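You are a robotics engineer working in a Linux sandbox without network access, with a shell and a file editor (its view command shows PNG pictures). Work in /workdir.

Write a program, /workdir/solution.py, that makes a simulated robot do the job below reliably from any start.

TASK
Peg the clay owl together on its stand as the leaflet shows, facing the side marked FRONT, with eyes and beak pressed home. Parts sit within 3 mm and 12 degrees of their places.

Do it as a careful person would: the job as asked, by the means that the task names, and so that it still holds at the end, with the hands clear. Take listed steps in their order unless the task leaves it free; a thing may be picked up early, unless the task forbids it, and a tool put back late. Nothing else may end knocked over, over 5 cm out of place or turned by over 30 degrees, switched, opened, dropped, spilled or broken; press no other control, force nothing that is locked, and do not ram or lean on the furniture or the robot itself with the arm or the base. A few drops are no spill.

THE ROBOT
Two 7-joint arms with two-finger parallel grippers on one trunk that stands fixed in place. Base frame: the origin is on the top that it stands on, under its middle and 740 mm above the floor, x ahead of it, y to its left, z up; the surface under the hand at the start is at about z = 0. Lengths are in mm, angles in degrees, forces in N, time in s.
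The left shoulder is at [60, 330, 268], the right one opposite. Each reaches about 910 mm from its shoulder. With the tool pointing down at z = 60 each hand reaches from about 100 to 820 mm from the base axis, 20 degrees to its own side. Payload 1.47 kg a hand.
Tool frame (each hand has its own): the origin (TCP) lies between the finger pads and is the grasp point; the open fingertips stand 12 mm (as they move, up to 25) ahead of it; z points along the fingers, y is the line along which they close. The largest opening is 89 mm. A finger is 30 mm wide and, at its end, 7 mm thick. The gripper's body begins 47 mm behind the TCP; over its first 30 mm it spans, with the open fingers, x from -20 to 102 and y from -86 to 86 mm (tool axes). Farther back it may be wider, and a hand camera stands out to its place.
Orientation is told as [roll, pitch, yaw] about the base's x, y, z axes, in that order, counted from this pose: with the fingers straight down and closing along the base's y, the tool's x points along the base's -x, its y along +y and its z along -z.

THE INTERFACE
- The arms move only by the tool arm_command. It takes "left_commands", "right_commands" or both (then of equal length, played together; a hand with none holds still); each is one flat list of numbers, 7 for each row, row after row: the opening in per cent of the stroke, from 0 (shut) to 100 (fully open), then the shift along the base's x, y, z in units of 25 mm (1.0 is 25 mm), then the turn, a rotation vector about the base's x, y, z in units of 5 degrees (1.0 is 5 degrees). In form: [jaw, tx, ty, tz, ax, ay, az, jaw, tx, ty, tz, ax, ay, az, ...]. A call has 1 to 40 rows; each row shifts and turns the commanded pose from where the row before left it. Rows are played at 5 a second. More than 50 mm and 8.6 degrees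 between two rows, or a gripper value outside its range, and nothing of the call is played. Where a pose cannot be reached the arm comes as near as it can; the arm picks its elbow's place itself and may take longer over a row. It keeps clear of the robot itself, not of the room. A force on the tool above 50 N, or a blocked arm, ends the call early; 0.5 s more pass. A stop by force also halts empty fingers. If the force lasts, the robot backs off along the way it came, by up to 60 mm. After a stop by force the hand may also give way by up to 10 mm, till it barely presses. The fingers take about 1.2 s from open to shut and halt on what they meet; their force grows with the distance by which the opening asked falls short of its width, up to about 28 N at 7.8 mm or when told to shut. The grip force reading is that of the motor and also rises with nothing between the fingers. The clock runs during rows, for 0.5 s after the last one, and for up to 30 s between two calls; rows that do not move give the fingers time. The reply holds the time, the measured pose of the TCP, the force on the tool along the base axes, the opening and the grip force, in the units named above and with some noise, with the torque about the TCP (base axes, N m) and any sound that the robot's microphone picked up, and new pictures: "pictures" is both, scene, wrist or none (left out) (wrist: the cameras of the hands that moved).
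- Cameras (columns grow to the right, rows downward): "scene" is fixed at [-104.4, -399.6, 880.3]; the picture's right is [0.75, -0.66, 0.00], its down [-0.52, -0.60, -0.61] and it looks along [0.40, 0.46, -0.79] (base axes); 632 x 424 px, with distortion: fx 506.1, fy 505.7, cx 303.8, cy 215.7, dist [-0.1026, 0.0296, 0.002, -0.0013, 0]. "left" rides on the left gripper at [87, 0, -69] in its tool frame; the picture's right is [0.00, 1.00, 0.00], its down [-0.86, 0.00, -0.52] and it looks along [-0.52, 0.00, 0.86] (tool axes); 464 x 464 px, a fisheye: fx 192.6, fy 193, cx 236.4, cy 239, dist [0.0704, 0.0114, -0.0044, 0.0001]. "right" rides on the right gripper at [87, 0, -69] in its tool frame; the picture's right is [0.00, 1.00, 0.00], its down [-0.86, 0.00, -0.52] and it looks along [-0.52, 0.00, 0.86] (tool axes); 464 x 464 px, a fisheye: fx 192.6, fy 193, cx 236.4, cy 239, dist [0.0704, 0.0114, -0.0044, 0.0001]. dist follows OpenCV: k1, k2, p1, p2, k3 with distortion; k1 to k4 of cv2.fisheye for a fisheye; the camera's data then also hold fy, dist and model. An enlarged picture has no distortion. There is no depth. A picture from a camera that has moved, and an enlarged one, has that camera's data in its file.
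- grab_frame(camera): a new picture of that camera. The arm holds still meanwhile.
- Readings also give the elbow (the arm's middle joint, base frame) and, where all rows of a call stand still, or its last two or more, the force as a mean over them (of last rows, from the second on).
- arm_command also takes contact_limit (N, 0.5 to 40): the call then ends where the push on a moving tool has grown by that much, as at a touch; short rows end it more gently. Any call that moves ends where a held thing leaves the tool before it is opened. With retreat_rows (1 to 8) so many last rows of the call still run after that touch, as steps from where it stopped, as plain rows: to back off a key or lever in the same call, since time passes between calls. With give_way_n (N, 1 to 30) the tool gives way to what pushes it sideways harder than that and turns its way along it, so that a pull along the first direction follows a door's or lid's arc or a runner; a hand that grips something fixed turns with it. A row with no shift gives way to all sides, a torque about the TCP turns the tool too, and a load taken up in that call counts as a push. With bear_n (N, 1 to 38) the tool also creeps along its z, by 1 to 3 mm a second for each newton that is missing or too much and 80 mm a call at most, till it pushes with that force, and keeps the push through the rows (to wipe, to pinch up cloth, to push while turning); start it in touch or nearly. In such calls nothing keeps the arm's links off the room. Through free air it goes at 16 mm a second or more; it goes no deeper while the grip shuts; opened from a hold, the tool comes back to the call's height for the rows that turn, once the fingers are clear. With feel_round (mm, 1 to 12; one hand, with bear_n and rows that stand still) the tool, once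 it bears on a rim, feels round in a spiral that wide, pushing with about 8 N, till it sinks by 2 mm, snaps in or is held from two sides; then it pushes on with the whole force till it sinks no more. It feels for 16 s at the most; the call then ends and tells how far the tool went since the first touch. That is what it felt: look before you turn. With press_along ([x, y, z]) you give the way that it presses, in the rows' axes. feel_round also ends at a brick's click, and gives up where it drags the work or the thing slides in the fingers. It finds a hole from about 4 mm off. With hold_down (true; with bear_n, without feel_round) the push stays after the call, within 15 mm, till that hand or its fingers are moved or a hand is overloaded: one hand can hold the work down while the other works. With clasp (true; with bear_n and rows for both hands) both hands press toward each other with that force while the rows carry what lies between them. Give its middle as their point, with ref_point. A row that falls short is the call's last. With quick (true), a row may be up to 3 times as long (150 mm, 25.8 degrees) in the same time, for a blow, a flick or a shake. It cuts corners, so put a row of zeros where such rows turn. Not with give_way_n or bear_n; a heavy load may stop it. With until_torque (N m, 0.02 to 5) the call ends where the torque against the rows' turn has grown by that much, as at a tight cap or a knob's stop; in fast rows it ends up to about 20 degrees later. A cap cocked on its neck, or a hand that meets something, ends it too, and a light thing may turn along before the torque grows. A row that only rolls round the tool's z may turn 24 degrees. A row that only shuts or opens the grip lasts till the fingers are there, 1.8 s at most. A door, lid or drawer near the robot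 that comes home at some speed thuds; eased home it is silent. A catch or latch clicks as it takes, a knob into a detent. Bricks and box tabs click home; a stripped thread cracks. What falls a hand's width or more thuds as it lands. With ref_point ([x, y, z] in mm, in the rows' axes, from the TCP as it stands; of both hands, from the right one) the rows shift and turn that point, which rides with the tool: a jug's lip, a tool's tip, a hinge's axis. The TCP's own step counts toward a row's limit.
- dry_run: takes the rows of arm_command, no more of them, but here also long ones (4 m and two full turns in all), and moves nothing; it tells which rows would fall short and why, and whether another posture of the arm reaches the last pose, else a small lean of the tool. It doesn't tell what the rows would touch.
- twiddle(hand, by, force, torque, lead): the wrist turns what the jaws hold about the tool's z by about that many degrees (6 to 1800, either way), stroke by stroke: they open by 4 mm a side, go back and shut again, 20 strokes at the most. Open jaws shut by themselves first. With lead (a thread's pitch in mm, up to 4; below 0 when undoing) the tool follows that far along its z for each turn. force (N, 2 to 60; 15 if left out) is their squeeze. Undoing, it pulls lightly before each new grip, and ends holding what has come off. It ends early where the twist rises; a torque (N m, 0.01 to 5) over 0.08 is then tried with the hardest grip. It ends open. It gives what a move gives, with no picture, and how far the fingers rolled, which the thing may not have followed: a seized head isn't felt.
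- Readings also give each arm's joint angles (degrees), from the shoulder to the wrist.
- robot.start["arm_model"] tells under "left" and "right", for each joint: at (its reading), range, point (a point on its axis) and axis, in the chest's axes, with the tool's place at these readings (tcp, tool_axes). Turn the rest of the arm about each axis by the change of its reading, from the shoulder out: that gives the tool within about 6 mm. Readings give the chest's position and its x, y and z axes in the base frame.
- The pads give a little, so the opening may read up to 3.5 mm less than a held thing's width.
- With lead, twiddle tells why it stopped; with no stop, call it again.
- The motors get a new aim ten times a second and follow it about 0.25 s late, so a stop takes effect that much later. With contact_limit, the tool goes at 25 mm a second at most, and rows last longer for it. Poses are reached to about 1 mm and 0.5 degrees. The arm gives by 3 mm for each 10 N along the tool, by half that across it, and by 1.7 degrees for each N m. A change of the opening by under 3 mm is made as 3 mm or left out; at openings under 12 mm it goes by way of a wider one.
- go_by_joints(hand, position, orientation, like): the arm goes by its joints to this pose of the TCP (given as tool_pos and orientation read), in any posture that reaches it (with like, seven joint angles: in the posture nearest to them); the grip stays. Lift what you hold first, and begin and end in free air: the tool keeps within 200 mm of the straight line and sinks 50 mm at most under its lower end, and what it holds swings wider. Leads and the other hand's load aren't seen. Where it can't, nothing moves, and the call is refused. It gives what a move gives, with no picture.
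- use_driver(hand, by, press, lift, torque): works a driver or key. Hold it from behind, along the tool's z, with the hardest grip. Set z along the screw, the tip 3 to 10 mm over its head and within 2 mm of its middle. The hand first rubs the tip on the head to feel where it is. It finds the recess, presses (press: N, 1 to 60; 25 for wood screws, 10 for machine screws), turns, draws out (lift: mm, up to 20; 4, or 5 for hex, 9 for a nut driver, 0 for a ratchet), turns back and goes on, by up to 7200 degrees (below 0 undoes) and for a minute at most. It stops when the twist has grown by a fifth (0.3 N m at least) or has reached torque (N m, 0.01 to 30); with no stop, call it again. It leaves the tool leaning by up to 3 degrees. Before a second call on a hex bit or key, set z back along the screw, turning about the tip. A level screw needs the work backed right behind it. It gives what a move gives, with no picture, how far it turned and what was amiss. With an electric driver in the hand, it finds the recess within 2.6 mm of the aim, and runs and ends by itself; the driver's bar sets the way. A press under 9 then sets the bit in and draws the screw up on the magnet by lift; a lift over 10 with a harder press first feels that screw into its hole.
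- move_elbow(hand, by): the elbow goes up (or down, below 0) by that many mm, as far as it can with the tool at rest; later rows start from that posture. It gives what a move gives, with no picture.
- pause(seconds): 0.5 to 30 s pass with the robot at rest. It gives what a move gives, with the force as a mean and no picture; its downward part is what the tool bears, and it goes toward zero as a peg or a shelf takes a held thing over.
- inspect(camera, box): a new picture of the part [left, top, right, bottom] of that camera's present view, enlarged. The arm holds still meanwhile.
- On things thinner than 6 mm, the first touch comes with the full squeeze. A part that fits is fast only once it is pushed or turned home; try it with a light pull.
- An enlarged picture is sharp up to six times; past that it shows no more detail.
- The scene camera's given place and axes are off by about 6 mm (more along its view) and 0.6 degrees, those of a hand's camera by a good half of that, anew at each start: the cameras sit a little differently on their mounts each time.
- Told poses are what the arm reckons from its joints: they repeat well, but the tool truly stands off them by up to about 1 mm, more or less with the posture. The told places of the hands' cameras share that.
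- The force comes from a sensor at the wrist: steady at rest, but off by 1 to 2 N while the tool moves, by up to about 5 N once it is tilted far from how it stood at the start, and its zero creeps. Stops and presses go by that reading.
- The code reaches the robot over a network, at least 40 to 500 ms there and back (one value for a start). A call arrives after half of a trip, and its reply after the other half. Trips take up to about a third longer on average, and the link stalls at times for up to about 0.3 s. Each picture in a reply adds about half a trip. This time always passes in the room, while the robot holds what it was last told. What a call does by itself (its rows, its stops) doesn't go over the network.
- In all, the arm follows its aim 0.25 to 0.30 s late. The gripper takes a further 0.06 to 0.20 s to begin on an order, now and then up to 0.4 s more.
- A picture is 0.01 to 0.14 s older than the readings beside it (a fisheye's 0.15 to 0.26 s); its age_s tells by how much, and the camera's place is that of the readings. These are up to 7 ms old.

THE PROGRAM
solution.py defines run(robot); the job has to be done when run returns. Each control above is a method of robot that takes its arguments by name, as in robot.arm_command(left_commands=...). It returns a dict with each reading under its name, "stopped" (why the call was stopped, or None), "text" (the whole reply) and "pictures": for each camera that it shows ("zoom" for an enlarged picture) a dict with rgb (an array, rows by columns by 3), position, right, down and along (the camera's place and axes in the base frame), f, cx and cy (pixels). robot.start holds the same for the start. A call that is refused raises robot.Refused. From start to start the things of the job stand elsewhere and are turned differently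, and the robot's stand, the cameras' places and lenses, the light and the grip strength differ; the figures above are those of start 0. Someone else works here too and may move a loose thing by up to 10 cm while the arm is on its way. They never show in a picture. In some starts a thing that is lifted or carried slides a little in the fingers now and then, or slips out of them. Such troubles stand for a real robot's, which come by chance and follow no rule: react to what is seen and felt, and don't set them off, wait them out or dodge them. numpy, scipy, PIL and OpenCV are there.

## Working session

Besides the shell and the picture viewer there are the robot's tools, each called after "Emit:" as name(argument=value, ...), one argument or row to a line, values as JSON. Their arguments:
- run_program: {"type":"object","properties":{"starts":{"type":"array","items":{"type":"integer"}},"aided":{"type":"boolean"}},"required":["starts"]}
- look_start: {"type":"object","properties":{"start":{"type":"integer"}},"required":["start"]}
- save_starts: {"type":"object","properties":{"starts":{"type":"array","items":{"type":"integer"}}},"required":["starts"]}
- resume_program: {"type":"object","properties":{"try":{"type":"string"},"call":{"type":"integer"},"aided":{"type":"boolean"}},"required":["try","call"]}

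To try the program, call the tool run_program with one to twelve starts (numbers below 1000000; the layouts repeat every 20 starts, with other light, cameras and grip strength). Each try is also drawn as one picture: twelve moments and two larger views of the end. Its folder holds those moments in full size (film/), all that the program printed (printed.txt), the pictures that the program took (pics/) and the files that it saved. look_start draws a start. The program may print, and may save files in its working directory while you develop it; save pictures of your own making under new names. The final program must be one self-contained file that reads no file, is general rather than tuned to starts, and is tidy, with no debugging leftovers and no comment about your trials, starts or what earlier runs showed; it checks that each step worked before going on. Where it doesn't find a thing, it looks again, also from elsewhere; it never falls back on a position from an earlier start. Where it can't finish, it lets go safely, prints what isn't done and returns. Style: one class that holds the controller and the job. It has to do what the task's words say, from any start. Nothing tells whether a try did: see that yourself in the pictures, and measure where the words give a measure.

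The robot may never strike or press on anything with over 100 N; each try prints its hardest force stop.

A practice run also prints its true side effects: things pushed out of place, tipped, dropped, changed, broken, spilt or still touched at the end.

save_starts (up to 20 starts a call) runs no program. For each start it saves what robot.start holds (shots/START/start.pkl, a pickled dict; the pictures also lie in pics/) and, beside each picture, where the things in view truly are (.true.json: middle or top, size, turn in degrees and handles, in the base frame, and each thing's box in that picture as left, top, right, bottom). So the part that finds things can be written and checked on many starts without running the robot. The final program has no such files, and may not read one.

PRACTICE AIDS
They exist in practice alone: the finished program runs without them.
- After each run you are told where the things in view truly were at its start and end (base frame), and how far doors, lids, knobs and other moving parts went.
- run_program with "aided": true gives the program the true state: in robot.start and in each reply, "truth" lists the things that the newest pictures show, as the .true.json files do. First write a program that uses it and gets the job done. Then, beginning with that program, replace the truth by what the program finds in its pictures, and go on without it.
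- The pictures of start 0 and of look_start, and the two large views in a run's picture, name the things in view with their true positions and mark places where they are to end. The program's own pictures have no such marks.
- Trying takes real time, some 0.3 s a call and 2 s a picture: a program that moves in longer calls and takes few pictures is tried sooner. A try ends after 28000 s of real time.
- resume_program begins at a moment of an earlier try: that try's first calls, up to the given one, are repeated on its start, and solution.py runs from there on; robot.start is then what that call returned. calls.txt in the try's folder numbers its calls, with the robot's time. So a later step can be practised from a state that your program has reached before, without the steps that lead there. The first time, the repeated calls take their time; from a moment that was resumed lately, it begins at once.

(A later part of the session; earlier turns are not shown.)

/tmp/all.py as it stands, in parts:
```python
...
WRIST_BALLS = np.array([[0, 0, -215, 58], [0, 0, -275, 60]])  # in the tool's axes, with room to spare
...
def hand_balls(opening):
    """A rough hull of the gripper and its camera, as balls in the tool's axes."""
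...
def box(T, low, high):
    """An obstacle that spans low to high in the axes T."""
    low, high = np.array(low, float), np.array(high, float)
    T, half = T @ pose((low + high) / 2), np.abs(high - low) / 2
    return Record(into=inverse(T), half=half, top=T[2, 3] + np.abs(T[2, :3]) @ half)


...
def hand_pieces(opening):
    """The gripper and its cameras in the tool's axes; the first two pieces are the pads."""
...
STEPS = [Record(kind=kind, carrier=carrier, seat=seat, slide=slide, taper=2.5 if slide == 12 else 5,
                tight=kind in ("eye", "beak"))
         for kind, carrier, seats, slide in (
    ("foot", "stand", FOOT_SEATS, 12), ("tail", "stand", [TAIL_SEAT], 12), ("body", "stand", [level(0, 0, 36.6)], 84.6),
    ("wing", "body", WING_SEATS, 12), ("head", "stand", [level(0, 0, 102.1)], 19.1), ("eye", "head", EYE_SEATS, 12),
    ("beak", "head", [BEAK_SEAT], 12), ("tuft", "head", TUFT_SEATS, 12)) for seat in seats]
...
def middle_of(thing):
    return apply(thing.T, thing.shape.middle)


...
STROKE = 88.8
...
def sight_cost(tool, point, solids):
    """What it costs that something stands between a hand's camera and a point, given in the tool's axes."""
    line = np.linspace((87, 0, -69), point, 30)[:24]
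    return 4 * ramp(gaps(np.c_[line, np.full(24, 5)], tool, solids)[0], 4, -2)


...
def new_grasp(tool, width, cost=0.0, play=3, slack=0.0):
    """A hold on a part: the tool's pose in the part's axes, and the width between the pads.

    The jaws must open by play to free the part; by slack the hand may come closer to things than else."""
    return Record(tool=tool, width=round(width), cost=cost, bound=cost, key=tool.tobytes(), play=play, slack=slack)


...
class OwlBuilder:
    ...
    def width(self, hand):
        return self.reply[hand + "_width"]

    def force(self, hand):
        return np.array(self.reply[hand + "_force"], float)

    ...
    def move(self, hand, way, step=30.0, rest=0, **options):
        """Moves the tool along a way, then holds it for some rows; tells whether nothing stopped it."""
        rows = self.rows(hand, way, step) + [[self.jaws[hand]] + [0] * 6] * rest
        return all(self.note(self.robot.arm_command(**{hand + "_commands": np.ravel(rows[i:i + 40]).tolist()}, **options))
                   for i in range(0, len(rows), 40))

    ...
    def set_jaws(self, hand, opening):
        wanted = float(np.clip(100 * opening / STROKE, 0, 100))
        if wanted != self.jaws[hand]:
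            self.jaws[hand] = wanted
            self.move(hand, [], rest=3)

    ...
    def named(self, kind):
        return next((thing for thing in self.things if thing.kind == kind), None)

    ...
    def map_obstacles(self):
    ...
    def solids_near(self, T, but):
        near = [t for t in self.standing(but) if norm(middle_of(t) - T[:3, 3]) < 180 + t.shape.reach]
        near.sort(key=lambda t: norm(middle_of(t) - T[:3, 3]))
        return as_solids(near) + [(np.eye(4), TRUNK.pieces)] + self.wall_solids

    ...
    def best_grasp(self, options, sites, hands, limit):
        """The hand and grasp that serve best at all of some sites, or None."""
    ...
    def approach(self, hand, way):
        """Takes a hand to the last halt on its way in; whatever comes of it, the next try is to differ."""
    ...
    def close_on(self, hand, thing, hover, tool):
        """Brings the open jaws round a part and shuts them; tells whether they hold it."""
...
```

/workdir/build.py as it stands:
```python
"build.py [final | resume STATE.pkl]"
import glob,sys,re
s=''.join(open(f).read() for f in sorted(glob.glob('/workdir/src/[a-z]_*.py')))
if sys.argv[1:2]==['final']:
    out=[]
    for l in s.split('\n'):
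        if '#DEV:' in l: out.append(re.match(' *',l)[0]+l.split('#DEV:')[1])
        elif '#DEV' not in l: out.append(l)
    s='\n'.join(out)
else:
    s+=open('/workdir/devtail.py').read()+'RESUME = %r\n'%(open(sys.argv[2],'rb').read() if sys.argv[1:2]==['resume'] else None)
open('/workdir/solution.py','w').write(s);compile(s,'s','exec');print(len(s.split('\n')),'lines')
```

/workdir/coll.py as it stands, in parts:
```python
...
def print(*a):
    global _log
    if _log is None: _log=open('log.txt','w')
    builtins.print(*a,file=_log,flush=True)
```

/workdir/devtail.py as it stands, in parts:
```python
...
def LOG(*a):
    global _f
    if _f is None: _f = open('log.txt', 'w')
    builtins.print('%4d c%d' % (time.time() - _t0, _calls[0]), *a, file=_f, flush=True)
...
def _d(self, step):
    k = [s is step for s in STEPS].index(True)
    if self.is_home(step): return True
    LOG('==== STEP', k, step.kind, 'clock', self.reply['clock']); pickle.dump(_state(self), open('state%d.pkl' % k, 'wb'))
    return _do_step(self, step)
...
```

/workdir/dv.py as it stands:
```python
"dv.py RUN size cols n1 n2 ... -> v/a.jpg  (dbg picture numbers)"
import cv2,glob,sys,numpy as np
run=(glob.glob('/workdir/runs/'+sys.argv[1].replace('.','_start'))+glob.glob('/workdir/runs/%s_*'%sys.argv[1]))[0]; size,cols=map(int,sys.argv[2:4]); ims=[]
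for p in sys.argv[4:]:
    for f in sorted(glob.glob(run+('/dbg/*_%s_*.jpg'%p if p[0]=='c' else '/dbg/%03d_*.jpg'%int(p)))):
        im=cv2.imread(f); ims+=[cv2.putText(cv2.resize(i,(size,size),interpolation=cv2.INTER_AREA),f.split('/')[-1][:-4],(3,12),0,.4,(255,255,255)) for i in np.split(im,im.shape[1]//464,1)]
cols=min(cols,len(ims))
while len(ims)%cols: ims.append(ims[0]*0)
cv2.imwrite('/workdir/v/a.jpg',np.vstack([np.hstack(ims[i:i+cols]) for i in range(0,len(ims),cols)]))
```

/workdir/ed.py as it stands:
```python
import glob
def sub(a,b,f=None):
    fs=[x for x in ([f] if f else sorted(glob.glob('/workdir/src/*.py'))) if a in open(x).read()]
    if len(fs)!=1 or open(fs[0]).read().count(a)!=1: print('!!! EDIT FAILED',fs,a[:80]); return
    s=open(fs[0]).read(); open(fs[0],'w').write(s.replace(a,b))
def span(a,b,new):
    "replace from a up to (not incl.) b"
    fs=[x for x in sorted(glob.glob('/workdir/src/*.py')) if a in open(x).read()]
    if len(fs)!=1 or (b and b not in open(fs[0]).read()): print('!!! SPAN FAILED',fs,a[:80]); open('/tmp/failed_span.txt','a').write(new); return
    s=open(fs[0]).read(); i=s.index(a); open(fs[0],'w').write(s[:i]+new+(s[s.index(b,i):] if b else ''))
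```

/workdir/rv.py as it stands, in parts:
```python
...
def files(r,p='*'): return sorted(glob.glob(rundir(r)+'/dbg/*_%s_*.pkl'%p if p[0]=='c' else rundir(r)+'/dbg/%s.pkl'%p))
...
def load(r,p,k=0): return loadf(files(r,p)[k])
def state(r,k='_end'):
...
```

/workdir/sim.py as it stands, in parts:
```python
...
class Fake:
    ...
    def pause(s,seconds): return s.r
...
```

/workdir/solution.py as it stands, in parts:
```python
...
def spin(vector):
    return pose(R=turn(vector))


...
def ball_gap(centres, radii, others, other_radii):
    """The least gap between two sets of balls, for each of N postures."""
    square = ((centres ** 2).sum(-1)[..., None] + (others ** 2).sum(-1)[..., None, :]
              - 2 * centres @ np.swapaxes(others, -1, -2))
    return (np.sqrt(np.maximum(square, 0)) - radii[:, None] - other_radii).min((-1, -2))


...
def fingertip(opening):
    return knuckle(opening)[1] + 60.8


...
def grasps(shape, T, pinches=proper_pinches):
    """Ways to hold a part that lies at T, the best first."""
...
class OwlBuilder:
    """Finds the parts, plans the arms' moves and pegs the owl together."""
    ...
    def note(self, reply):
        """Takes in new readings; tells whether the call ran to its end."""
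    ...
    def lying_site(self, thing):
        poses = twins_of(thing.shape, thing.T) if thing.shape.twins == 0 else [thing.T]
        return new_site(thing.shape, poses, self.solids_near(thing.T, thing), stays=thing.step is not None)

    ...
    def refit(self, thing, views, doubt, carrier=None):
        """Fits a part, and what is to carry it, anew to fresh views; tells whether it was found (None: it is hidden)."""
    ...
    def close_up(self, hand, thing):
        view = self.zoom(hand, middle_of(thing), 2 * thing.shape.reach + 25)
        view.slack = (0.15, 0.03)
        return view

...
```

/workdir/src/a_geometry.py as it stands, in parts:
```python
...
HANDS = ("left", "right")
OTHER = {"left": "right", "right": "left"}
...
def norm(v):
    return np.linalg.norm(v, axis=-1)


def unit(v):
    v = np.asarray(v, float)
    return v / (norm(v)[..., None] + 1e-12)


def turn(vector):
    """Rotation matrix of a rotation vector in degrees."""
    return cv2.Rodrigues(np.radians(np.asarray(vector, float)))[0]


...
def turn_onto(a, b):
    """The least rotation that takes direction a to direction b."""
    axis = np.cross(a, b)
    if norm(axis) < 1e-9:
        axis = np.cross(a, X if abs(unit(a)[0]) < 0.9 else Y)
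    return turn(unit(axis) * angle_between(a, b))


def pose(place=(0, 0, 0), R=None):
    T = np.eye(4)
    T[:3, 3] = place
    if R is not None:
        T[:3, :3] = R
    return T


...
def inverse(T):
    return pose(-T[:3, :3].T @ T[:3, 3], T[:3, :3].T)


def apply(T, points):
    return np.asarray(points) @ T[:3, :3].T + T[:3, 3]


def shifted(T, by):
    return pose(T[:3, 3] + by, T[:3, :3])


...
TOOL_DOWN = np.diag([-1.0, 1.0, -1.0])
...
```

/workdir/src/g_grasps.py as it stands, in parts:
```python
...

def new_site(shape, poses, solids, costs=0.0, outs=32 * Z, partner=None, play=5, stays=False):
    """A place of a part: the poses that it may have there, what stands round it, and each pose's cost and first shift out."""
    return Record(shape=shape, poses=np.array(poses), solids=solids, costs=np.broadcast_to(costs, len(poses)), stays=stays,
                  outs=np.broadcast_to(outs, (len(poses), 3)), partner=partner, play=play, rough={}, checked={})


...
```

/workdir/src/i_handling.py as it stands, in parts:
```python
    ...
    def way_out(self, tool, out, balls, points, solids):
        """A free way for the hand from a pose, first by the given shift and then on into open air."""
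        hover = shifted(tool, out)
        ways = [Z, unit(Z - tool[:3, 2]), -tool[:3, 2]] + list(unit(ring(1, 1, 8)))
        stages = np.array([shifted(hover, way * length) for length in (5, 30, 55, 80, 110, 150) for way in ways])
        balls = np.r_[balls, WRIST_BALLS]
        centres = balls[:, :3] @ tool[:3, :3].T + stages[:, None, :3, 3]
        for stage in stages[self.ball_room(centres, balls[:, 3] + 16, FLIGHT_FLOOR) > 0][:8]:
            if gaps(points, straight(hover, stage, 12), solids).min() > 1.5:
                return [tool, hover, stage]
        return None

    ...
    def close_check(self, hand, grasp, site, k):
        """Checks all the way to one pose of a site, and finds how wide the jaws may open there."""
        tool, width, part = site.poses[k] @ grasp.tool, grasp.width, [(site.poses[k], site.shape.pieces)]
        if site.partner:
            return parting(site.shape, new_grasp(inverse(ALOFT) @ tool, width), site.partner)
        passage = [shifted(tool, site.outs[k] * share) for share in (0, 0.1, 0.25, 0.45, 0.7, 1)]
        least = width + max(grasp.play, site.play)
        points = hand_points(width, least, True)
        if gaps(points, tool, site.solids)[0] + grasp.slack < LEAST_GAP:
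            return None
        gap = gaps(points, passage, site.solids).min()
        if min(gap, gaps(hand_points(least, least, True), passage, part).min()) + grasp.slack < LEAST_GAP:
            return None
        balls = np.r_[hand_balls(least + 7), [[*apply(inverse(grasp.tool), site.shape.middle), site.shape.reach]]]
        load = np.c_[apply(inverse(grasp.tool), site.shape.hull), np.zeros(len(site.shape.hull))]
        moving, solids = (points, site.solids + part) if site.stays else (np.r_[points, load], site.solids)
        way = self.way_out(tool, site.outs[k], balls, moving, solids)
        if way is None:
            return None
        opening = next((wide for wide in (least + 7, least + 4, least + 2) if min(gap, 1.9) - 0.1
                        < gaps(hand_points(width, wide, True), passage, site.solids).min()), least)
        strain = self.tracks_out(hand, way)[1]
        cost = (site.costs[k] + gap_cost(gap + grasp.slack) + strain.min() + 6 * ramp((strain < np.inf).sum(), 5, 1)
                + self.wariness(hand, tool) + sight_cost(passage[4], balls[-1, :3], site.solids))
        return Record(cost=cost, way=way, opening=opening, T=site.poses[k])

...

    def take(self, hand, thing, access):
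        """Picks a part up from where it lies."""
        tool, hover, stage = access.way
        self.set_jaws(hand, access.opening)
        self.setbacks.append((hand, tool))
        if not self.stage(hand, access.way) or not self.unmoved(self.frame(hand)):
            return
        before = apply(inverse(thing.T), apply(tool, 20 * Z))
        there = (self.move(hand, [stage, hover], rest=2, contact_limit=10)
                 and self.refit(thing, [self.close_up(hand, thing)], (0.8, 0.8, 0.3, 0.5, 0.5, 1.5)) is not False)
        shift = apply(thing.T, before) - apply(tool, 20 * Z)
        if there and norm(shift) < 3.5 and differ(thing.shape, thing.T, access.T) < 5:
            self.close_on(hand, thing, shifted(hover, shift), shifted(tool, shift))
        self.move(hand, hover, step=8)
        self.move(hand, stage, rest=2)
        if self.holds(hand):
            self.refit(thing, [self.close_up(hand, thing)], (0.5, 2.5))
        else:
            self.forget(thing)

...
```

```bash
cd /workdir; grep -n "^def box" -A10 src/*.py | cut -c1-170 | head -24; cat > e1.py <<'E'
from ed import *
sub('''def new_site(shape,''','''def bearings(block, near):
    """Ways to set the shut fingers just over a peg block's top, the best first: close to a point, and leaning away from it."""
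    top, out = block.pieces[-1], []
    for place in top.middle + (top.half - (9, 9, 0)) * list(product((-1, -0.5, 0, 0.5, 1), np.linspace(-1, 1, 13), [1])):
        away = (place - near) * (1, 1, 0)
        for heading, tilt, roll in product((0, -40, 40), (25, 40, 55), range(0, 360, 90)) if norm(away) > 35 else ():
            R = turn(np.cross(Z, turn(Z * heading) @ unit(away)) * tilt) @ turn_onto(X, unit(away) + 1e-3 * Y) @ turn(Z * (heading + roll)) @ TOOL_DOWN
            tips = np.concatenate([pad.points for pad in hand_pieces(0)[:2]]) @ R.T
            out.append(new_grasp(pose(place + 2.5 * Z - tips[tips[:, 2] < tips[:, 2].min() + 0.5].mean(0), R), 0,
                                 norm(away) / 12 + (tilt / 45) ** 2))
    return sorted(out, key=lambda g: g.cost)


def new_site(shape,''')
sub('''        balls = np.r_[hand_balls(least + 7), [[*apply(inverse(grasp.tool), site.shape.middle), site.shape.reach]]]
''','''        middle = apply(inverse(grasp.tool), site.shape.middle)
        balls = np.r_[hand_balls(least + 7), WRIST_BALLS, np.zeros((0, 4)) if site.stays else [[*middle, site.shape.reach]]]
''')
sub("sight_cost(passage[4], balls[-1, :3], site.solids))","sight_cost(passage[4], middle, site.solids))")
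sub('''        balls = np.r_[balls, WRIST_BALLS]
''','')
sub('''    def take(self, hand, thing, access):''','''    def pull_out(self, hand, block, hover):
        """Pulls the held part out of a peg block while the other hand holds that down; tells whether it could."""
        other, tool = OTHER[hand], self.tool(hand)
        self.map_obstacles()
        self.obstacles += [box(tool, (-60, -70, -150), (60, 70, 0)), box(tool, (0, -35, -130), (125, 35, -45))]
        solids = [(T, hand_pieces(round(self.width(hand)) + 16)) for T in (tool, hover)] + self.solids_near(block.T, block)
        site = new_site(block.shape, [block.T], solids, outs=20 * Z, play=0, stays=True)
        self.meeting, pulled = True, False
        plan = self.best_grasp(bearings(block.shape, apply(inverse(block.T), middle_of(self.held[hand]))), [site], [other], 40)
        LOG("  HOLD", plan and (plan.cost, plan.accesses[0].way[0][:3, 2], apply(inverse(block.T) @ plan.accesses[0].way[0], 25 * Z)))  #DEV
        if plan:
            way = plan.accesses[0].way
            self.set_jaws(other, 0)
            if self.approach(other, way):
                self.move(other, shifted(way[0], -3 * Z), step=3, contact_limit=4)
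                self.move(other, [], rest=5, bear_n=15, hold_down=True, press_along=[0, 0, -1])
                LOG("  bearing", self.force(other), self.tool(other)[:3, 3] - way[0][:3, 3], self.reply["text"][:200])  #DEV
                pulled = self.move(hand, shifted(tool, 14 * Z), step=2, contact_limit=25) and self.move(hand, hover, step=8)
                self.move(other, way[1], step=5)
                self.move(other, way[2], rest=1)
            self.set_jaws(other, STROKE)
        self.meeting = False
        return pulled

    def take(self, hand, thing, access):''')
E
PYTHONPATH=. python3 e1.py; grep -n "def turn_onto" -A10 src/a_geometry.py; sed -i "s/pickle.dump(_state(self), open('state%d.pkl' % k, 'wb'))/os.path.exists('state%d.pkl' % k) or pickle.dump(_state(self), open('state%d.pkl' % k, 'wb'))/" devtail.py
cat > t50.py <<'E'
from rv import *
st=pickle.load(open('runs/018_start16/state0.pkl','rb'))
d=pickle.load(open(files('018.16','c91')[0],'rb'))
st['things']=[(k,T,None,0.9) for k,T in d['known']+d['things']]; st['reply']=dict(d['views'][-1]['reply'],text=''); st['jaws']={h:100.0 for h in HANDS}
pickle.dump(st,open('runs/018_start16/stateA.pkl','wb'))
b=state('018.16','A'); t=max((t for t in b.things if t.kind=='foot'),key=lambda t:t.T[2,3])
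for _ in range(3):
    b=state('018.16','A') if not _ else b
    t=max((t for t in b.things if t.kind=='foot'),key=lambda t:t.T[2,3]); T0=t.T
    b.robot.shut=lambda h:0 if b.meeting else 20
    import sim; sim.LOG=print
    p=b.plan(t,STEPS[0]); a=p.accesses[-1]; print(p.hand,p.cost,a.way[0][:3,2],a.way[0][:3,0]); b.set_jaws(p.hand,a.opening); print(b.approach(p.hand,a.way), b.close_on(p.hand,t,a.way[1],a.way[0]))
    t0=time.time(); print(b.pull_out(p.hand,b.named('low block'),a.way[1]),time.time()-t0)
    b.move(p.hand,a.way[2]); b.held[p.hand]=None; t.T=T0; b.setbacks+=b.setbacks[:1]*2
E
python3 t50.py
```

```text
src/b_arm.py:183:def box(T, low, high):
src/b_arm.py-184-    """An obstacle that spans low to high in the axes T."""
src/b_arm.py-185-    low, high = np.array(low, float), np.array(high, float)
src/b_arm.py-186-    T, half = T @ pose((low + high) / 2), np.abs(high - low) / 2
src/b_arm.py-187-    return Record(into=inverse(T), half=half, top=T[2, 3] + np.abs(T[2, :3]) @ half)
src/b_arm.py-188-
src/b_arm.py-189-
src/b_arm.py:190:def box_distance(block, points):
src/b_arm.py-191-    d = np.abs(apply(block.into, points)) - block.half
src/b_arm.py-192-    return norm(np.maximum(d, 0)) + np.minimum(d.max(-1), 0)
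src/b_arm.py-193-
src/b_arm.py-194-
src/b_arm.py-195-def ball_gap(centres, radii, others, other_radii):
src/b_arm.py-196-    """The least gap between two sets of balls, for each of N postures."""
src/b_arm.py-197-    square = ((centres ** 2).sum(-1)[..., None] + (others ** 2).sum(-1)[..., None, :]
src/b_arm.py-198-              - 2 * centres @ np.swapaxes(others, -1, -2))
src/b_arm.py-199-    return (np.sqrt(np.maximum(square, 0)) - radii[:, None] - other_radii).min((-1, -2))
44:def turn_onto(a, b):
45-    """The least rotation that takes direction a to direction b."""
46-    axis = np.cross(a, b)
47-    if norm(axis) < 1e-9:
48-        axis = np.cross(a, X if abs(unit(a)[0]) < 0.9 else Y)
49-    return turn(unit(axis) * angle_between(a, b))
50-
51-
52-def pose(place=(0, 0, 0), R=None):
53-    T = np.eye(4)
54-    T[:3, 3] = place
right 5.277928018646387 [-0.01 -0.01 -1.  ] [ 0.46 -0.89  0.  ]
  down [0. 0. 0.] [-0.5, 0.2, 0.0]
  width 20 [-0.5, 0.2, 0.0] 0.1
True True
  HOLD (7.018857648762205, array([ 0.33, -0.55, -0.77]), array([  0.69, -27.16,  32.11]))
  bearing [ 0.2  0.  -0.7] [ 0.  0. -3.] 
True 1.1065254211425781
right 12.313914049312096 [-0.01 -0.01 -1.  ] [-0.46  0.89 -0.  ]
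  down [0. 0. 0.] [-0.5, 0.2, 0.0]
  width 20 [-0.5, 0.2, 0.0] 0.1
True True
  HOLD (8.148553308669026, array([ 0.69, -0.45, -0.57]), array([-36.22, -64.69,  29.81]))
  bearing [ 0.2  0.  -0.7] [-0.  0. -3.] 
True 0.8446722030639648
right 16.627109000320292 [-0.24  0.43 -0.87] [-0.39  0.77  0.5 ]
  down [0. 0. 0.] [-0.5, 0.2, 0.0]
  width 20 [-0.5, 0.2, 0.0] 0.1
True True
  HOLD (6.985708757395092, array([ 0.54, -0.62, -0.57]), array([-36.22, -54.86,  34.97]))
  bearing [ 0.2  0.  -0.7] [ 0.  0. -3.] 
True 0.9733240604400635
```

```bash
cd /workdir; cat > e1.py <<'E'
from ed import *
span('''def bearings(block, near):''','''def new_site(shape,''','''def bearings(block, partner):
    """Ways to set the shut fingers just over a peg block's top, leaning away from the other hand's grasp; the closest first."""
    top, pads, out = block.pieces[-1], np.concatenate([pad.points for pad in hand_pieces(0)[:2]]), []
    ours, theirs = hand_balls(0), hand_balls(partner.width)
    risen = apply(partner.tool, theirs[:, :3]) + np.outer((0, 16, 32), Z)[:, None]
    for place in top.middle + (top.half - (9, 9, 0)) * list(product((-1, -0.5, 0, 0.5, 1), np.linspace(-1, 1, 13), [1])):
        x, y, _ = place - partner.tool[:3, 3]
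        for heading, tilt, roll in product((0, -40, 40), (25, 40, 55), range(0, 360, 90)):
            R = turn(Z * (np.degrees(np.arctan2(y, x)) + heading)) @ turn(Y * tilt) @ turn(Z * roll) @ TOOL_DOWN
            tips = pads @ R.T
            tool = pose(place + 2.5 * Z - tips[tips[:, 2] < tips[:, 2].min() + 0.5].mean(0), R)
            if ball_gap(risen, theirs[:, 3], apply(tool, ours[:, :3]), ours[:, 3]).min() > 8:
                out.append(new_grasp(tool, 0, np.hypot(x, y) / 12 + norm(place - top.middle) / 25 + (tilt / 45) ** 2))
    return sorted(out, key=lambda g: g.cost)


''')
sub('''        plan = self.best_grasp(bearings(block.shape, apply(inverse(block.T), middle_of(self.held[hand]))), [site], [other], 40)
''','''        plan = self.best_grasp(bearings(block.shape, new_grasp(inverse(block.T) @ tool, self.width(hand))), [site], [other], 40)
''')
E
PYTHONPATH=. python3 e1.py; python3 t50.py | grep -E "HOLD|^True|^False"; python3 build.py resume runs/018_start16/stateA.pkl; cat >> solution.py <<'E'
def _exp(b):
    t=max((t for t in b.things if t.kind=='foot'),key=lambda t:t.T[2,3])
    p=b.plan(t,STEPS[0]); a=p.accesses[-1]; h=p.hand; b.set_jaws(h,a.opening); b.approach(h,a.way); b.close_on(h,t,a.way[1],a.way[0])
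    def rd(tag):
        b.note(b.robot.pause(seconds=1)); r=b.robot.grab_frame(camera=h)
        LOG(tag,b.force(h),b.reply[h+'_wrist_torque'],[(x['name'],x['centre'],x.get('tilt')) for x in r.get('truth',{}).get('things',[]) if 'low' in x['name']] if isinstance(r.get('truth'),dict) else [(x.get('centre'),x.get('tilt')) for x in r.get('truth',[]) if 'low' in x['name']])
    T0=b.tool(h); rd('closed')
    for z in (1,2,4,7,10,14):
        b.move(h,shifted(T0,z*Z),step=1); rd(z)
    c=apply(T0,27*Z)+14*Z
    for v in (X*3,-X*3,Y*3,-Y*3,Z*3,-Z*3):
        b.move(h,pose(c)@spin(T0[:3,:3]@v)@pose(-c)@shifted(T0,14*Z),step=1); rd(v)
    b.move(h,T0,step=2,contact_limit=6); rd('back')
    mv=b.move
    def move(hand,way,step=30.,rest=0,**k):
        if hand==h and k.get('contact_limit')==25:
            for z in (1,2,3,4,6,8,10,12):
                mv(h,shifted(T0,z*Z),step=1,contact_limit=25); rd('pull %d'%z); LOG(b.force(OTHER[h]))
        return mv(hand,way,step,rest,**k)
    b.move=move
    LOG(b.pull_out(h,b.named('low block'),a.way[1])); rd('out')
    b.refit(t,[b.close_up(h,t)],(0.5,2.5))
OwlBuilder.build=_exp
E
```

```text
True True
  HOLD (7.574592262614826, array([ 0.33, -0.55, -0.77]), array([  0.81, -27.16,  32.11]))
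True 0.5035867691040039
True True
  HOLD (10.107404676832724, array([-0.38, -0.52, -0.77]), array([33.27, -2.59, 28.43]))
False 2.6140034198760986
True True
  HOLD (8.047502536880538, array([ 0.61, -0.21, -0.77]), array([  8.31, -23.84,  32.11]))
True 0.48264336585998535
2501 lines
```

Emit:
resume_program(
  try="018_start16",
  call=91,
  aided=true,
)

```text
start 16: the program ran to its end; ended at 394 s after 88 calls; force stops 0; side effects: none; picture: runs/019_start16/film.png
truly, at the start (base frame, mm): owl body middle [173.0, 83.0, 33.0], turned -6.0 degrees; owl head middle [259.0, 184.0, 20.0], turned -96.0 degrees; ear tuft middle [502.0, -327.0, 6.0], turned 137.0 degrees; owl foot middle [439.0, -365.0, 24.0], turned 27.0 degrees; owl wing middle [178.0, -36.0, 6.0], turned 44.0 degrees; ear tuft middle [175.0, -85.0, 6.0], turned 70.0 degrees; owl foot middle [495.0, -63.0, 8.0], turned 66.0 degrees; owl wing middle [327.0, 270.0, 6.0], turned 157.0 degrees; owl tail middle [124.0, -201.0, 6.0], turned -44.0 degrees; owl eye middle [394.0, -332.0, 21.0], turned -63.0 degrees; owl eye middle [439.0, -441.0, 11.0], turned 94.0 degrees; owl beak middle [435.0, -310.0, 26.0], turned -63.0 degrees; low peg block middle [402.0, -299.0, 11.0], turned -63.0 degrees; tall peg block middle [423.0, 150.0, 27.0], turned -90.0 degrees; owl leaflet middle [627.0, -119.0, 133.0], turned -90.0 degrees
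truly, at the end (base frame, mm): owl body middle [173.0, 83.0, 33.0], turned -6.0 degrees; owl head middle [259.0, 184.0, 20.0], turned -96.0 degrees; ear tuft middle [502.0, -327.0, 6.0], turned 137.0 degrees; owl foot middle [441.0, -363.0, 25.0], turned 29.0 degrees; owl wing middle [178.0, -36.0, 6.0], turned 44.0 degrees; ear tuft middle [175.0, -85.0, 6.0], turned 70.0 degrees; owl foot middle [495.0, -63.0, 8.0], turned 66.0 degrees; owl wing middle [327.0, 270.0, 6.0], turned 157.0 degrees; owl tail middle [124.0, -201.0, 6.0], turned -44.0 degrees; owl eye middle [394.0, -332.0, 21.0], turned -61.0 degrees; owl eye middle [439.0, -441.0, 11.0], turned 94.0 degrees; owl beak middle [436.0, -309.0, 26.0], turned -61.0 degrees; low peg block middle [402.0, -299.0, 11.0], turned -61.0 degrees; owl leaflet middle [627.0, -119.0, 133.0], turned -90.0 degrees; tall peg block middle [423.0, 150.0, 27.0], turned -90.0 degrees
```

```bash
cd /workdir; cut -c1-260 runs/019_start16/log.txt;  python3 dv.py 019.16 420 3 c88
```

```text
 123 c7   down [0.21 0.43 0.21] [-0.1, 0.0, 0.1]
 125 c8   width 20.1 [0.3, 0.3, 0.3] 27.6
 128 c10 closed [0.1 0.2 0.1] [-0.04, 0.01, 0.02] [([402.0, -299.0, 11.0], 0)]
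 133 c13 1 [ 0.   0.2 -0.1] [-0.01, 0.02, 0.02] [([402.0, -299.0, 11.0], 0)]
 139 c16 2 [ 0.1  0.4 -1.6] [-0.04, 0.03, 0.01] [([402.0, -299.0, 12.0], 1)]
 144 c19 4 [ 0.   0.6 -1.4] [-0.06, 0.02, 0.0] [([402.0, -300.0, 13.0], 1)]
 150 c22 7 [-0.2  0.2 -1.6] [-0.04, -0.01, 0.02] [([402.0, -301.0, 15.0], 2)]
 155 c25 10 [-0.2  0.2 -1.7] [-0.01, -0.01, 0.01] [([402.0, -301.0, 16.0], 3)]
 161 c28 14 [-0.3  0.7 -1.7] [-0.02, 0.0, 0.0] [([402.0, -300.0, 18.0], 4)]
 167 c31 [3. 0. 0.] [-0.2 -0.4 -1.6] [-0.04, -0.03, 0.02] [([402.0, -301.0, 19.0], 4)]
 172 c34 [-3. -0. -0.] [ 0.   0.2 -1.4] [0.0, -0.09, -0.03] [([402.0, -301.0, 19.0], 4)]
 178 c37 [0. 3. 0.] [-0.5  0.2 -1.8] [-0.01, -0.04, 0.03] [([402.0, -300.0, 19.0], 5)]
 184 c40 [-0. -3. -0.] [-0.5 -0.1 -1.7] [-0.02, -0.05, 0.04] [([403.0, -301.0, 18.0], 4)]
 189 c43 [0. 0. 3.] [-0.6 -0.3 -1.3] [-0.04, -0.01, 0.1] [([404.0, -300.0, 18.0], 4)]
 194 c46 [-0. -0. -3.] [-0.3  0.5 -1.7] [0.05, -0.06, -0.07] [([400.0, -302.0, 18.0], 4)]
 200 c49 back [-0.3  0.7  1.8] [0.01, -0.06, 0.08] [([401.0, -300.0, 11.0], 0)]
 201 c49   HOLD (7.574874931413205, array([ 0.34, -0.55, -0.77]), array([  0.91, -27.15,  32.11]))
 225 c56   bearing [-3.8  4.6 14.4] [ 0.18 -1.24 -2.1 ] clock: 343.2
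left_tool_pos: [405.9, -310.3, 49.1]
left_orientation: [0.0, -40.6, -58.3]
left_force: [-3.8, 4.6, 14.4]
left_mean force: [-3.3, 3.43, 12.29]
left_still pressing with: 15
left_wrist_torqu
 232 c59 pull 1 [ 2.1 -2.5  1.5] [-0.08, -0.07, 0.05] [([401.0, -301.0, 11.0], 0)]
 232 c59 [-3.8  4.2 14.6]
 240 c62 pull 2 [ 4.2 -4.4 -1.4] [-0.11, -0.11, 0.12] [([401.0, -301.0, 11.0], 0)]
 240 c62 [-3.7  4.2 14.5]
 248 c65 pull 3 [ 5.6 -6.2 -6.8] [-0.12, -0.14, 0.04] [([401.0, -301.0, 11.0], 0)]
 248 c65 [-4.4  4.8 14.9]
 257 c68 pull 4 [ 3.6 -5.2 -3.6] [-0.28, -0.12, 0.11] [([401.0, -301.0, 11.0], 0)]
 257 c68 [-4.3  4.8 14.7]
 266 c71 pull 6 [ 2.1 -5.5 -5.7] [-0.23, -0.08, 0.1] [([401.0, -301.0, 11.0], 0)]
 266 c71 [-4.2  4.6 14.9]
 275 c74 pull 8 [ 3.1 -5.2 -8.9] [-0.16, -0.1, 0.02] [([401.0, -301.0, 11.0], 0)]
 275 c74 [-4.3  4.7 15.1]
 279 c75 STOP stopped in row 3 (right hand): the held thing left the tool; the commanded pose is now the
 283 c77 pull 10 [-0.3  0.2  0. ] [-0.04, -0.04, 0.02] [([403.0, -301.0, 11.0], 0)]
 283 c77 [-2.1  3.  13.9]
 291 c80 pull 12 [-0.3  0.7 -0.1] [-0.11, -0.03, 0.02] [([403.0, -301.0, 11.0], 0)]
 291 c80 [-2.   3.1 13.8]
 301 c85 True
 303 c87 out [-0.1  0.4 -0.6] [-0.08, -0.01, 0.02] [([402.0, -299.0, 11.0], 0)]
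 305 c88   sought 0.08 0.26
 305 c88   refit foot 1 [(0.08, 74)] [-0.41 -0.16 -0.13] 2.5146151276846904
 305 c88 END {'pause': [24, 60.8], 'arm_command': [38, 99.0], 'dry_run': [2, 1.2], 'grab_frame': [23, 26.8], 'inspect': [1, 0.8]} clock 392.2
```

View /workdir/runs/019_start16/film.png

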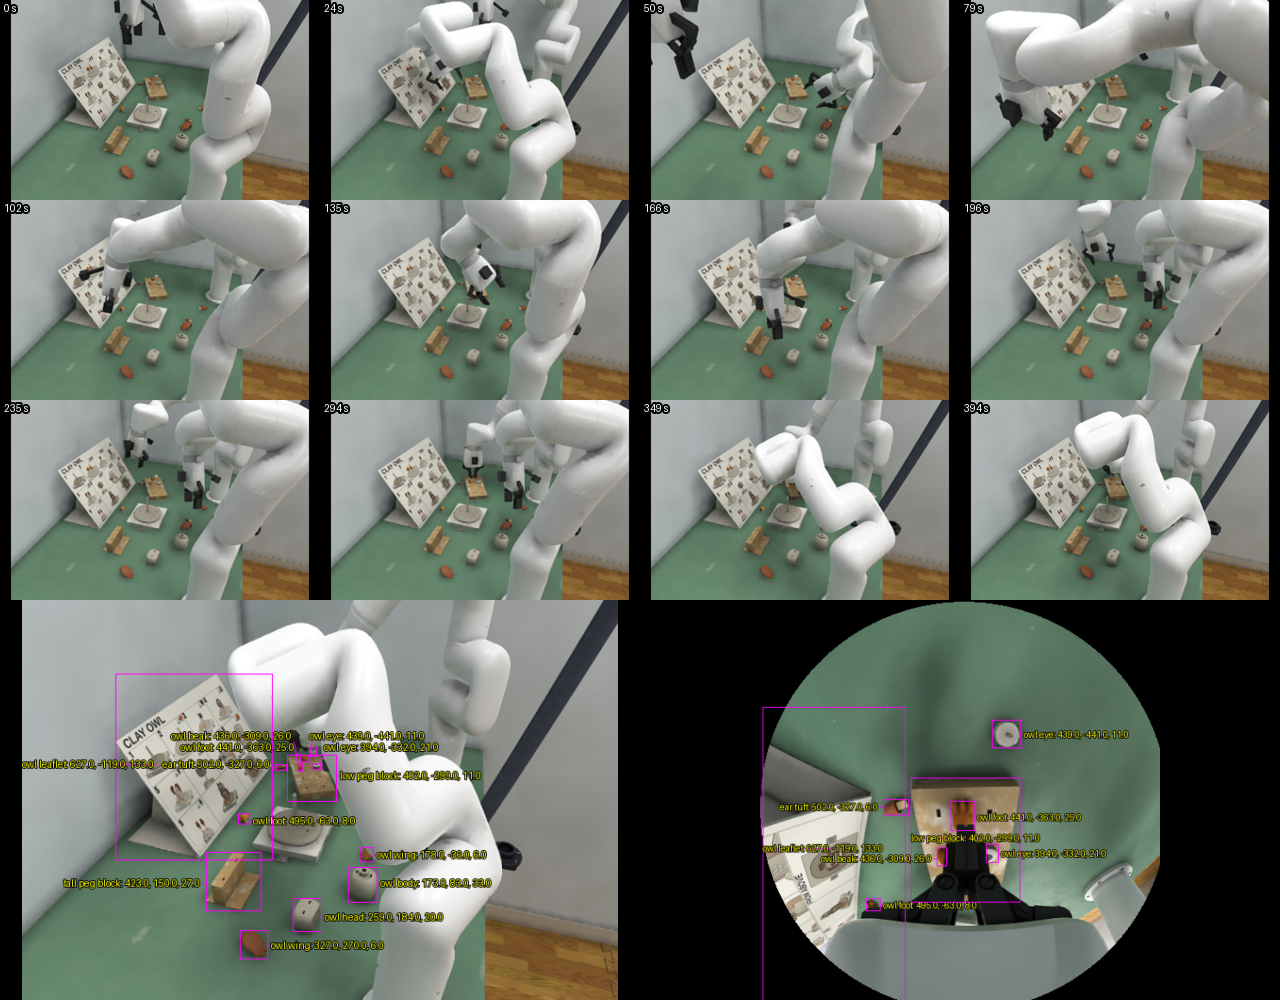

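```bash
cd /workdir; python3 build.py resume runs/018_start16/stateA.pkl; cat >> solution.py <<'E'
def _exp(b):
    t=max((t for t in b.things if t.kind=='foot'),key=lambda t:t.T[2,3]); b.map_obstacles()
    G=[g for g in grasps(t.shape,t.T) if g.width==18 and g.tool[2,2]<-0.99]
    p=b.best_grasp(G,[b.lying_site(t)],['right'],40); a=p.accesses[-1]; h=p.hand; LOG(p.cost,inverse(p.grasp.tool)[:3,3],a.way[0][:3,3],fingertip(18))
    b.set_jaws(h,a.opening); b.approach(h,a.way); T1=t.T; b.refit(t,[b.close_up(h,t)],(0.8,0.8,0.3,.5,.5,1.5))
    T0=shifted(a.way[0],(t.T-T1)[:3,3]); T0[2,3]=22.4+fingertip(18)
    b.close_on(h,t,a.way[1],T0)
    def rd(tag):
        r=b.robot.grab_frame(camera=h); tr=r['truth']; tr=tr['things'] if isinstance(tr,dict) else tr
        LOG(tag,'z %.1f'%(b.tool(h)-T0)[2,3],b.force(h),b.reply[h+'_wrist_torque'],b.width(h),[(x['centre'],x['yaw']) for x in tr if 'low' in x['name'] or 'foot' in x['name'] and x['centre'][1]<-200])
    rd('closed')
    mv=b.move
    def move(hand,way,step=30.,rest=0,**k):
        if hand==h and k.get('contact_limit')==25:
            rd('held')
            for i in range(22):
                lim=7+0.7*i; f=b.force(h); T=shifted(b.tool(h),0.1*f*(1,1,0)+Z*np.clip(0.3*(lim+f[2]),0,2))
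                mv(h,[T]+([T@pose(-p.grasp.tool[1,3]*0*X)@spin(Z*w) for w in (6,-6,0)] if i>1 else []),step=1,rest=2); rd('pull %d'%i)
                if b.width(h)<5 or (b.tool(h)-T0)[2,3]>15: break
        return mv(hand,way,step,rest,**k)
    b.move=move
    LOG(b.pull_out(h,b.named('low block'),a.way[1])); rd('out')
    b.refit(t,[b.close_up(h,t)],(0.5,2.5))
OwlBuilder.build=_exp
E
python3 -c "compile(open('/workdir/solution.py').read(),'s','exec')"
```

```text
2501 lines
```

Emit:
resume_program(
  try="018_start16",
  call=91,
  aided=true,
)

```text
start 16: the program ran to its end; ended at 346 s after 53 calls; force stops 0; side effects: none; picture: runs/020_start16/film.png
truly, at the start (base frame, mm): owl body middle [173.0, 83.0, 33.0], turned -6.0 degrees; owl head middle [259.0, 184.0, 20.0], turned -96.0 degrees; ear tuft middle [502.0, -327.0, 6.0], turned 137.0 degrees; owl foot middle [439.0, -365.0, 24.0], turned 27.0 degrees; owl wing middle [178.0, -36.0, 6.0], turned 44.0 degrees; ear tuft middle [175.0, -85.0, 6.0], turned 70.0 degrees; owl foot middle [495.0, -63.0, 8.0], turned 66.0 degrees; owl wing middle [327.0, 270.0, 6.0], turned 157.0 degrees; owl tail middle [124.0, -201.0, 6.0], turned -44.0 degrees; owl eye middle [394.0, -332.0, 21.0], turned -63.0 degrees; owl eye middle [439.0, -441.0, 11.0], turned 94.0 degrees; owl beak middle [435.0, -310.0, 26.0], turned -63.0 degrees; low peg block middle [402.0, -299.0, 11.0], turned -63.0 degrees; tall peg block middle [423.0, 150.0, 27.0], turned -90.0 degrees; owl leaflet middle [627.0, -119.0, 133.0], turned -90.0 degrees
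truly, at the end (base frame, mm): owl body middle [173.0, 83.0, 33.0], turned -6.0 degrees; owl head middle [259.0, 184.0, 20.0], turned -96.0 degrees; ear tuft middle [502.0, -327.0, 6.0], turned 137.0 degrees; owl foot middle [436.0, -365.0, 26.0], turned 28.0 degrees; owl wing middle [178.0, -36.0, 6.0], turned 44.0 degrees; ear tuft middle [175.0, -85.0, 6.0], turned 70.0 degrees; owl foot middle [495.0, -63.0, 8.0], turned 66.0 degrees; owl wing middle [327.0, 270.0, 6.0], turned 157.0 degrees; owl tail middle [124.0, -201.0, 6.0], turned -44.0 degrees; owl eye middle [392.0, -332.0, 21.0], turned -63.0 degrees; owl eye middle [439.0, -441.0, 11.0], turned 94.0 degrees; owl beak middle [433.0, -310.0, 26.0], turned -62.0 degrees; low peg block middle [399.0, -300.0, 11.0], turned -62.0 degrees; owl leaflet middle [627.0, -119.0, 133.0], turned -90.0 degrees; tall peg block middle [423.0, 150.0, 27.0], turned -90.0 degrees
```

```bash
cd /workdir; cut -c1-200 runs/020_start16/log.txt | grep -v "^left_"
```

```text
   1 c1 4.838342214576851 [-8.5  0.  26. ] [ 434.34 -355.21   48.56] 25.0
   9 c7   refit foot 1 [(0.99, 122)] [0.18 0.2  0.  ] 0.07095184769961918
  11 c8   down [-0.4  -0.45 -0.1 ] [-0.3, 0.7, 0.1]
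  13 c9   width 17.9 [-0.1, 0.8, 0.9] 27.8
  14 c10 closed z 0.2 [-0.1  0.8  0.9] [-0.05, -0.01, 0.01] 17.9 [([439.0, -365.0, 24.0], 27.0), ([401.0, -300.0, 11.0], -63.0)]
  14 c10   HOLD (8.785816582009803, array([-0.42, -0.49, -0.77]), array([33.08, -2.16, 28.43]))
  41 c17   bearing [-3.7  7.1 16.1] [ 0.83 -0.7  -5.02] clock: 285.4
  42 c18 held z 0.1 [ 0.8 -2.6  0. ] [-0.03, -0.07, 0.0] 17.9 [([439.0, -366.0, 23.0], 27.0), ([402.0, -301.0, 11.0], -63.0)]
  47 c20 pull 0 z 0.1 [ 3.1 -3.2 -5.9] [-0.02, -0.08, -0.04] 17.9 [([438.0, -367.0, 23.0], 27.0), ([401.0, -301.0, 11.0], -63.0)]
  51 c22 pull 1 z 0.2 [ 2.  -3.2 -5.2] [-0.02, -0.08, -0.04] 17.9 [([438.0, -367.0, 24.0], 27.0), ([401.0, -301.0, 11.0], -63.0)]
  57 c24 pull 2 z 0.9 [-1.7 -1.8 -6.6] [-0.01, 0.02, 0.14] 17.9 [([439.0, -367.0, 24.0], 26.0), ([402.0, -302.0, 11.0], -63.0)]
  63 c26 pull 3 z 2.0 [ 0.2 -0.5 -7.4] [0.0, 0.04, 0.15] 17.9 [([439.0, -368.0, 25.0], 26.0), ([402.0, -302.0, 12.0], -63.0)]
  69 c28 pull 4 z 2.7 [-1.5 -1.3 -7.5] [-0.06, 0.04, 0.17] 17.9 [([439.0, -368.0, 25.0], 26.0), ([402.0, -302.0, 12.0], -63.0)]
  75 c30 pull 5 z 3.6 [ 0.1 -1.3 -8.1] [0.04, 0.0, 0.14] 17.9 [([439.0, -368.0, 26.0], 26.0), ([402.0, -302.0, 13.0], -64.0)]
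  80 c32 pull 6 z 4.5 [-0.2 -0.5 -8.5] [0.02, 0.02, 0.15] 17.9 [([439.0, -368.0, 27.0], 26.0), ([402.0, -302.0, 13.0], -64.0)]
  85 c34 pull 7 z 5.1 [-0.8  0.3 -7.9] [-0.01, 0.0, 0.18] 17.9 [([439.0, -368.0, 27.0], 26.0), ([402.0, -302.0, 13.0], -64.0)]
  91 c36 pull 8 z 7.0 [-0.9  0.  -7.9] [-0.05, -0.01, 0.17] 17.9 [([439.0, -368.0, 28.0], 26.0), ([403.0, -302.0, 15.0], -64.0)]
  97 c38 pull 9 z 8.7 [-0.3 -0.6 -7.8] [-0.02, -0.03, 0.16] 17.9 [([439.0, -368.0, 30.0], 25.0), ([402.0, -302.0, 16.0], -64.0)]
 103 c40 pull 10 z 10.1 [-0.9  0.3 -8.6] [0.06, 0.01, 0.14] 17.9 [([439.0, -368.0, 31.0], 25.0), ([402.0, -302.0, 17.0], -64.0)]
 108 c42 pull 11 z 11.9 [-0.6  0.  -8.1] [-0.02, 0.0, 0.14] 17.9 [([439.0, -368.0, 32.0], 25.0), ([403.0, -302.0, 17.0], -64.0)]
 114 c44 pull 12 z 13.9 [-0.8 -0.1 -8.6] [0.01, 0.01, 0.13] 17.9 [([439.0, -368.0, 33.0], 25.0), ([402.0, -302.0, 18.0], -64.0)]
 118 c45 STOP stopped in row 9 (right hand): the held thing left the tool; the commanded pose is now the
 119 c46 pull 13 z 19.3 [ 0.2  0.5 -0.2] [-0.1, 0.04, 0.02] 0.0 [([440.0, -368.0, 26.0], 27.0), ([404.0, -302.0, 11.0], -63.0)]
 129 c51 True
 130 c52 out z 31.6 [-0.3  0.5 -0.3] [-0.09, -0.03, 0.02] 0.0 [([436.0, -365.0, 26.0], 28.0), ([399.0, -300.0, 11.0], -62.0)]
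 131 c53   hidden foot
 131 c53 END {'pause': [1, 0.9], 'arm_command': [31, 106.3], 'dry_run': [2, 1.0], 'inspect': [2, 1.4], 'grab_frame': [17, 20.8]} clock 343.9
```

```bash
cd /workdir; cat > e1.py <<'E'
from ed import *
sub("bear_n=15, hold_down","bear_n=30, hold_down")
sub("np.hypot(x, y) / 12 + norm(place - top.middle) / 25 + (tilt / 45) ** 2","np.hypot(x, y) / 6 + norm(place - top.middle) / 15 + (tilt / 45) ** 2")
E
PYTHONPATH=. python3 e1.py; python3 build.py resume runs/018_start16/stateA.pkl; cat >> solution.py <<'E'
def _exp(b):
    t=max((t for t in b.things if t.kind=='foot'),key=lambda t:t.T[2,3]); b.map_obstacles()
    G=[g for g in grasps(t.shape,t.T) if g.width==20 and g.tool[2,2]<-0.99]
    p=b.best_grasp(G,[b.lying_site(t)],['right'],40); a=p.accesses[-1]; h=p.hand; LOG(p.cost,inverse(p.grasp.tool)[:3,3],a.way[0][:3,3],fingertip(18))
    b.set_jaws(h,a.opening); b.approach(h,a.way); T1=t.T; b.refit(t,[b.close_up(h,t)],(0.8,0.8,0.3,.5,.5,1.5))
    T0=shifted(a.way[0],(t.T-T1)[:3,3]); T0[2,3]=22.6+fingertip(20)
    b.close_on(h,t,a.way[1],T0)
    def rd(tag):
        r=b.robot.grab_frame(camera=h); tr=r['truth']; tr=tr['things'] if isinstance(tr,dict) else tr
        LOG(tag,'z %.1f'%(b.tool(h)-T0)[2,3],b.force(h),b.force(OTHER[h]),b.width(h),[(x['centre'],x['yaw']) for x in tr if 'low' in x['name'] or 'foot' in x['name'] and x['centre'][1]<-200])
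    rd('closed')
    mv=b.move
    def move(hand,way,step=30.,rest=0,**k):
        if hand==h and k.get('contact_limit')==25:
            rd('held')
            for i in range(6):
                T=shifted(b.tool(h),0.15*b.force(h)*(1,1,0))
                for j in range(3):
                    mv(h,shifted(b.tool(h),3*Z),step=1.5); rd('pull %d'%i)
                if b.width(h)>5 and b.force(h)[2]>-2: break
                b.set_jaws(h,27); b.note(b.robot.pause(seconds=0.5)); mv(h,T,step=3,contact_limit=5); b.set_jaws(h,0); rd('regrip')
            return True
        return mv(hand,way,step,rest,**k)
    b.move=move
    LOG(b.pull_out(h,b.named('low block'),a.way[1])); rd('out')
    b.refit(t,[b.close_up(h,t)],(0.5,2.5))
OwlBuilder.build=_exp
E
python3 -c "compile(open('/workdir/solution.py').read(),'s','exec')"
```

```text
2501 lines
```

Emit:
resume_program(
  try="018_start16",
  call=91,
  aided=true,
)

```text
start 16: the program ran to its end; ended at 392 s after 90 calls; force stops 0; side effects: none; picture: runs/021_start16/film.png
truly, at the start (base frame, mm): owl body middle [173.0, 83.0, 33.0], turned -6.0 degrees; owl head middle [259.0, 184.0, 20.0], turned -96.0 degrees; ear tuft middle [502.0, -327.0, 6.0], turned 137.0 degrees; owl foot middle [439.0, -365.0, 24.0], turned 27.0 degrees; owl wing middle [178.0, -36.0, 6.0], turned 44.0 degrees; ear tuft middle [175.0, -85.0, 6.0], turned 70.0 degrees; owl foot middle [495.0, -63.0, 8.0], turned 66.0 degrees; owl wing middle [327.0, 270.0, 6.0], turned 157.0 degrees; owl tail middle [124.0, -201.0, 6.0], turned -44.0 degrees; owl eye middle [394.0, -332.0, 21.0], turned -63.0 degrees; owl eye middle [439.0, -441.0, 11.0], turned 94.0 degrees; owl beak middle [435.0, -310.0, 26.0], turned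 -63.0 degrees; low peg block middle [402.0, -299.0, 11.0], turned -63.0 degrees; tall peg block middle [423.0, 150.0, 27.0], turned -90.0 degrees; owl leaflet middle [627.0, -119.0, 133.0], turned -90.0 degrees
truly, at the end (base frame, mm): owl body middle [173.0, 83.0, 33.0], turned -6.0 degrees; owl head middle [259.0, 184.0, 20.0], turned -96.0 degrees; ear tuft middle [502.0, -327.0, 6.0], turned 137.0 degrees; owl foot middle [434.0, -359.0, 23.0], turned 28.0 degrees; owl wing middle [178.0, -36.0, 6.0], turned 44.0 degrees; ear tuft middle [175.0, -85.0, 6.0], turned 70.0 degrees; owl foot middle [495.0, -63.0, 8.0], turned 66.0 degrees; owl wing middle [327.0, 270.0, 6.0], turned 157.0 degrees; owl tail middle [124.0, -201.0, 6.0], turned -44.0 degrees; owl eye middle [386.0, -327.0, 21.0], turned -62.0 degrees; owl eye middle [439.0, -441.0, 11.0], turned 94.0 degrees; owl beak middle [428.0, -306.0, 26.0], turned -62.0 degrees; low peg block middle [394.0, -295.0, 11.0], turned -62.0 degrees; owl leaflet middle [627.0, -119.0, 133.0], turned -90.0 degrees; tall peg block middle [423.0, 150.0, 27.0], turned -90.0 degrees
```

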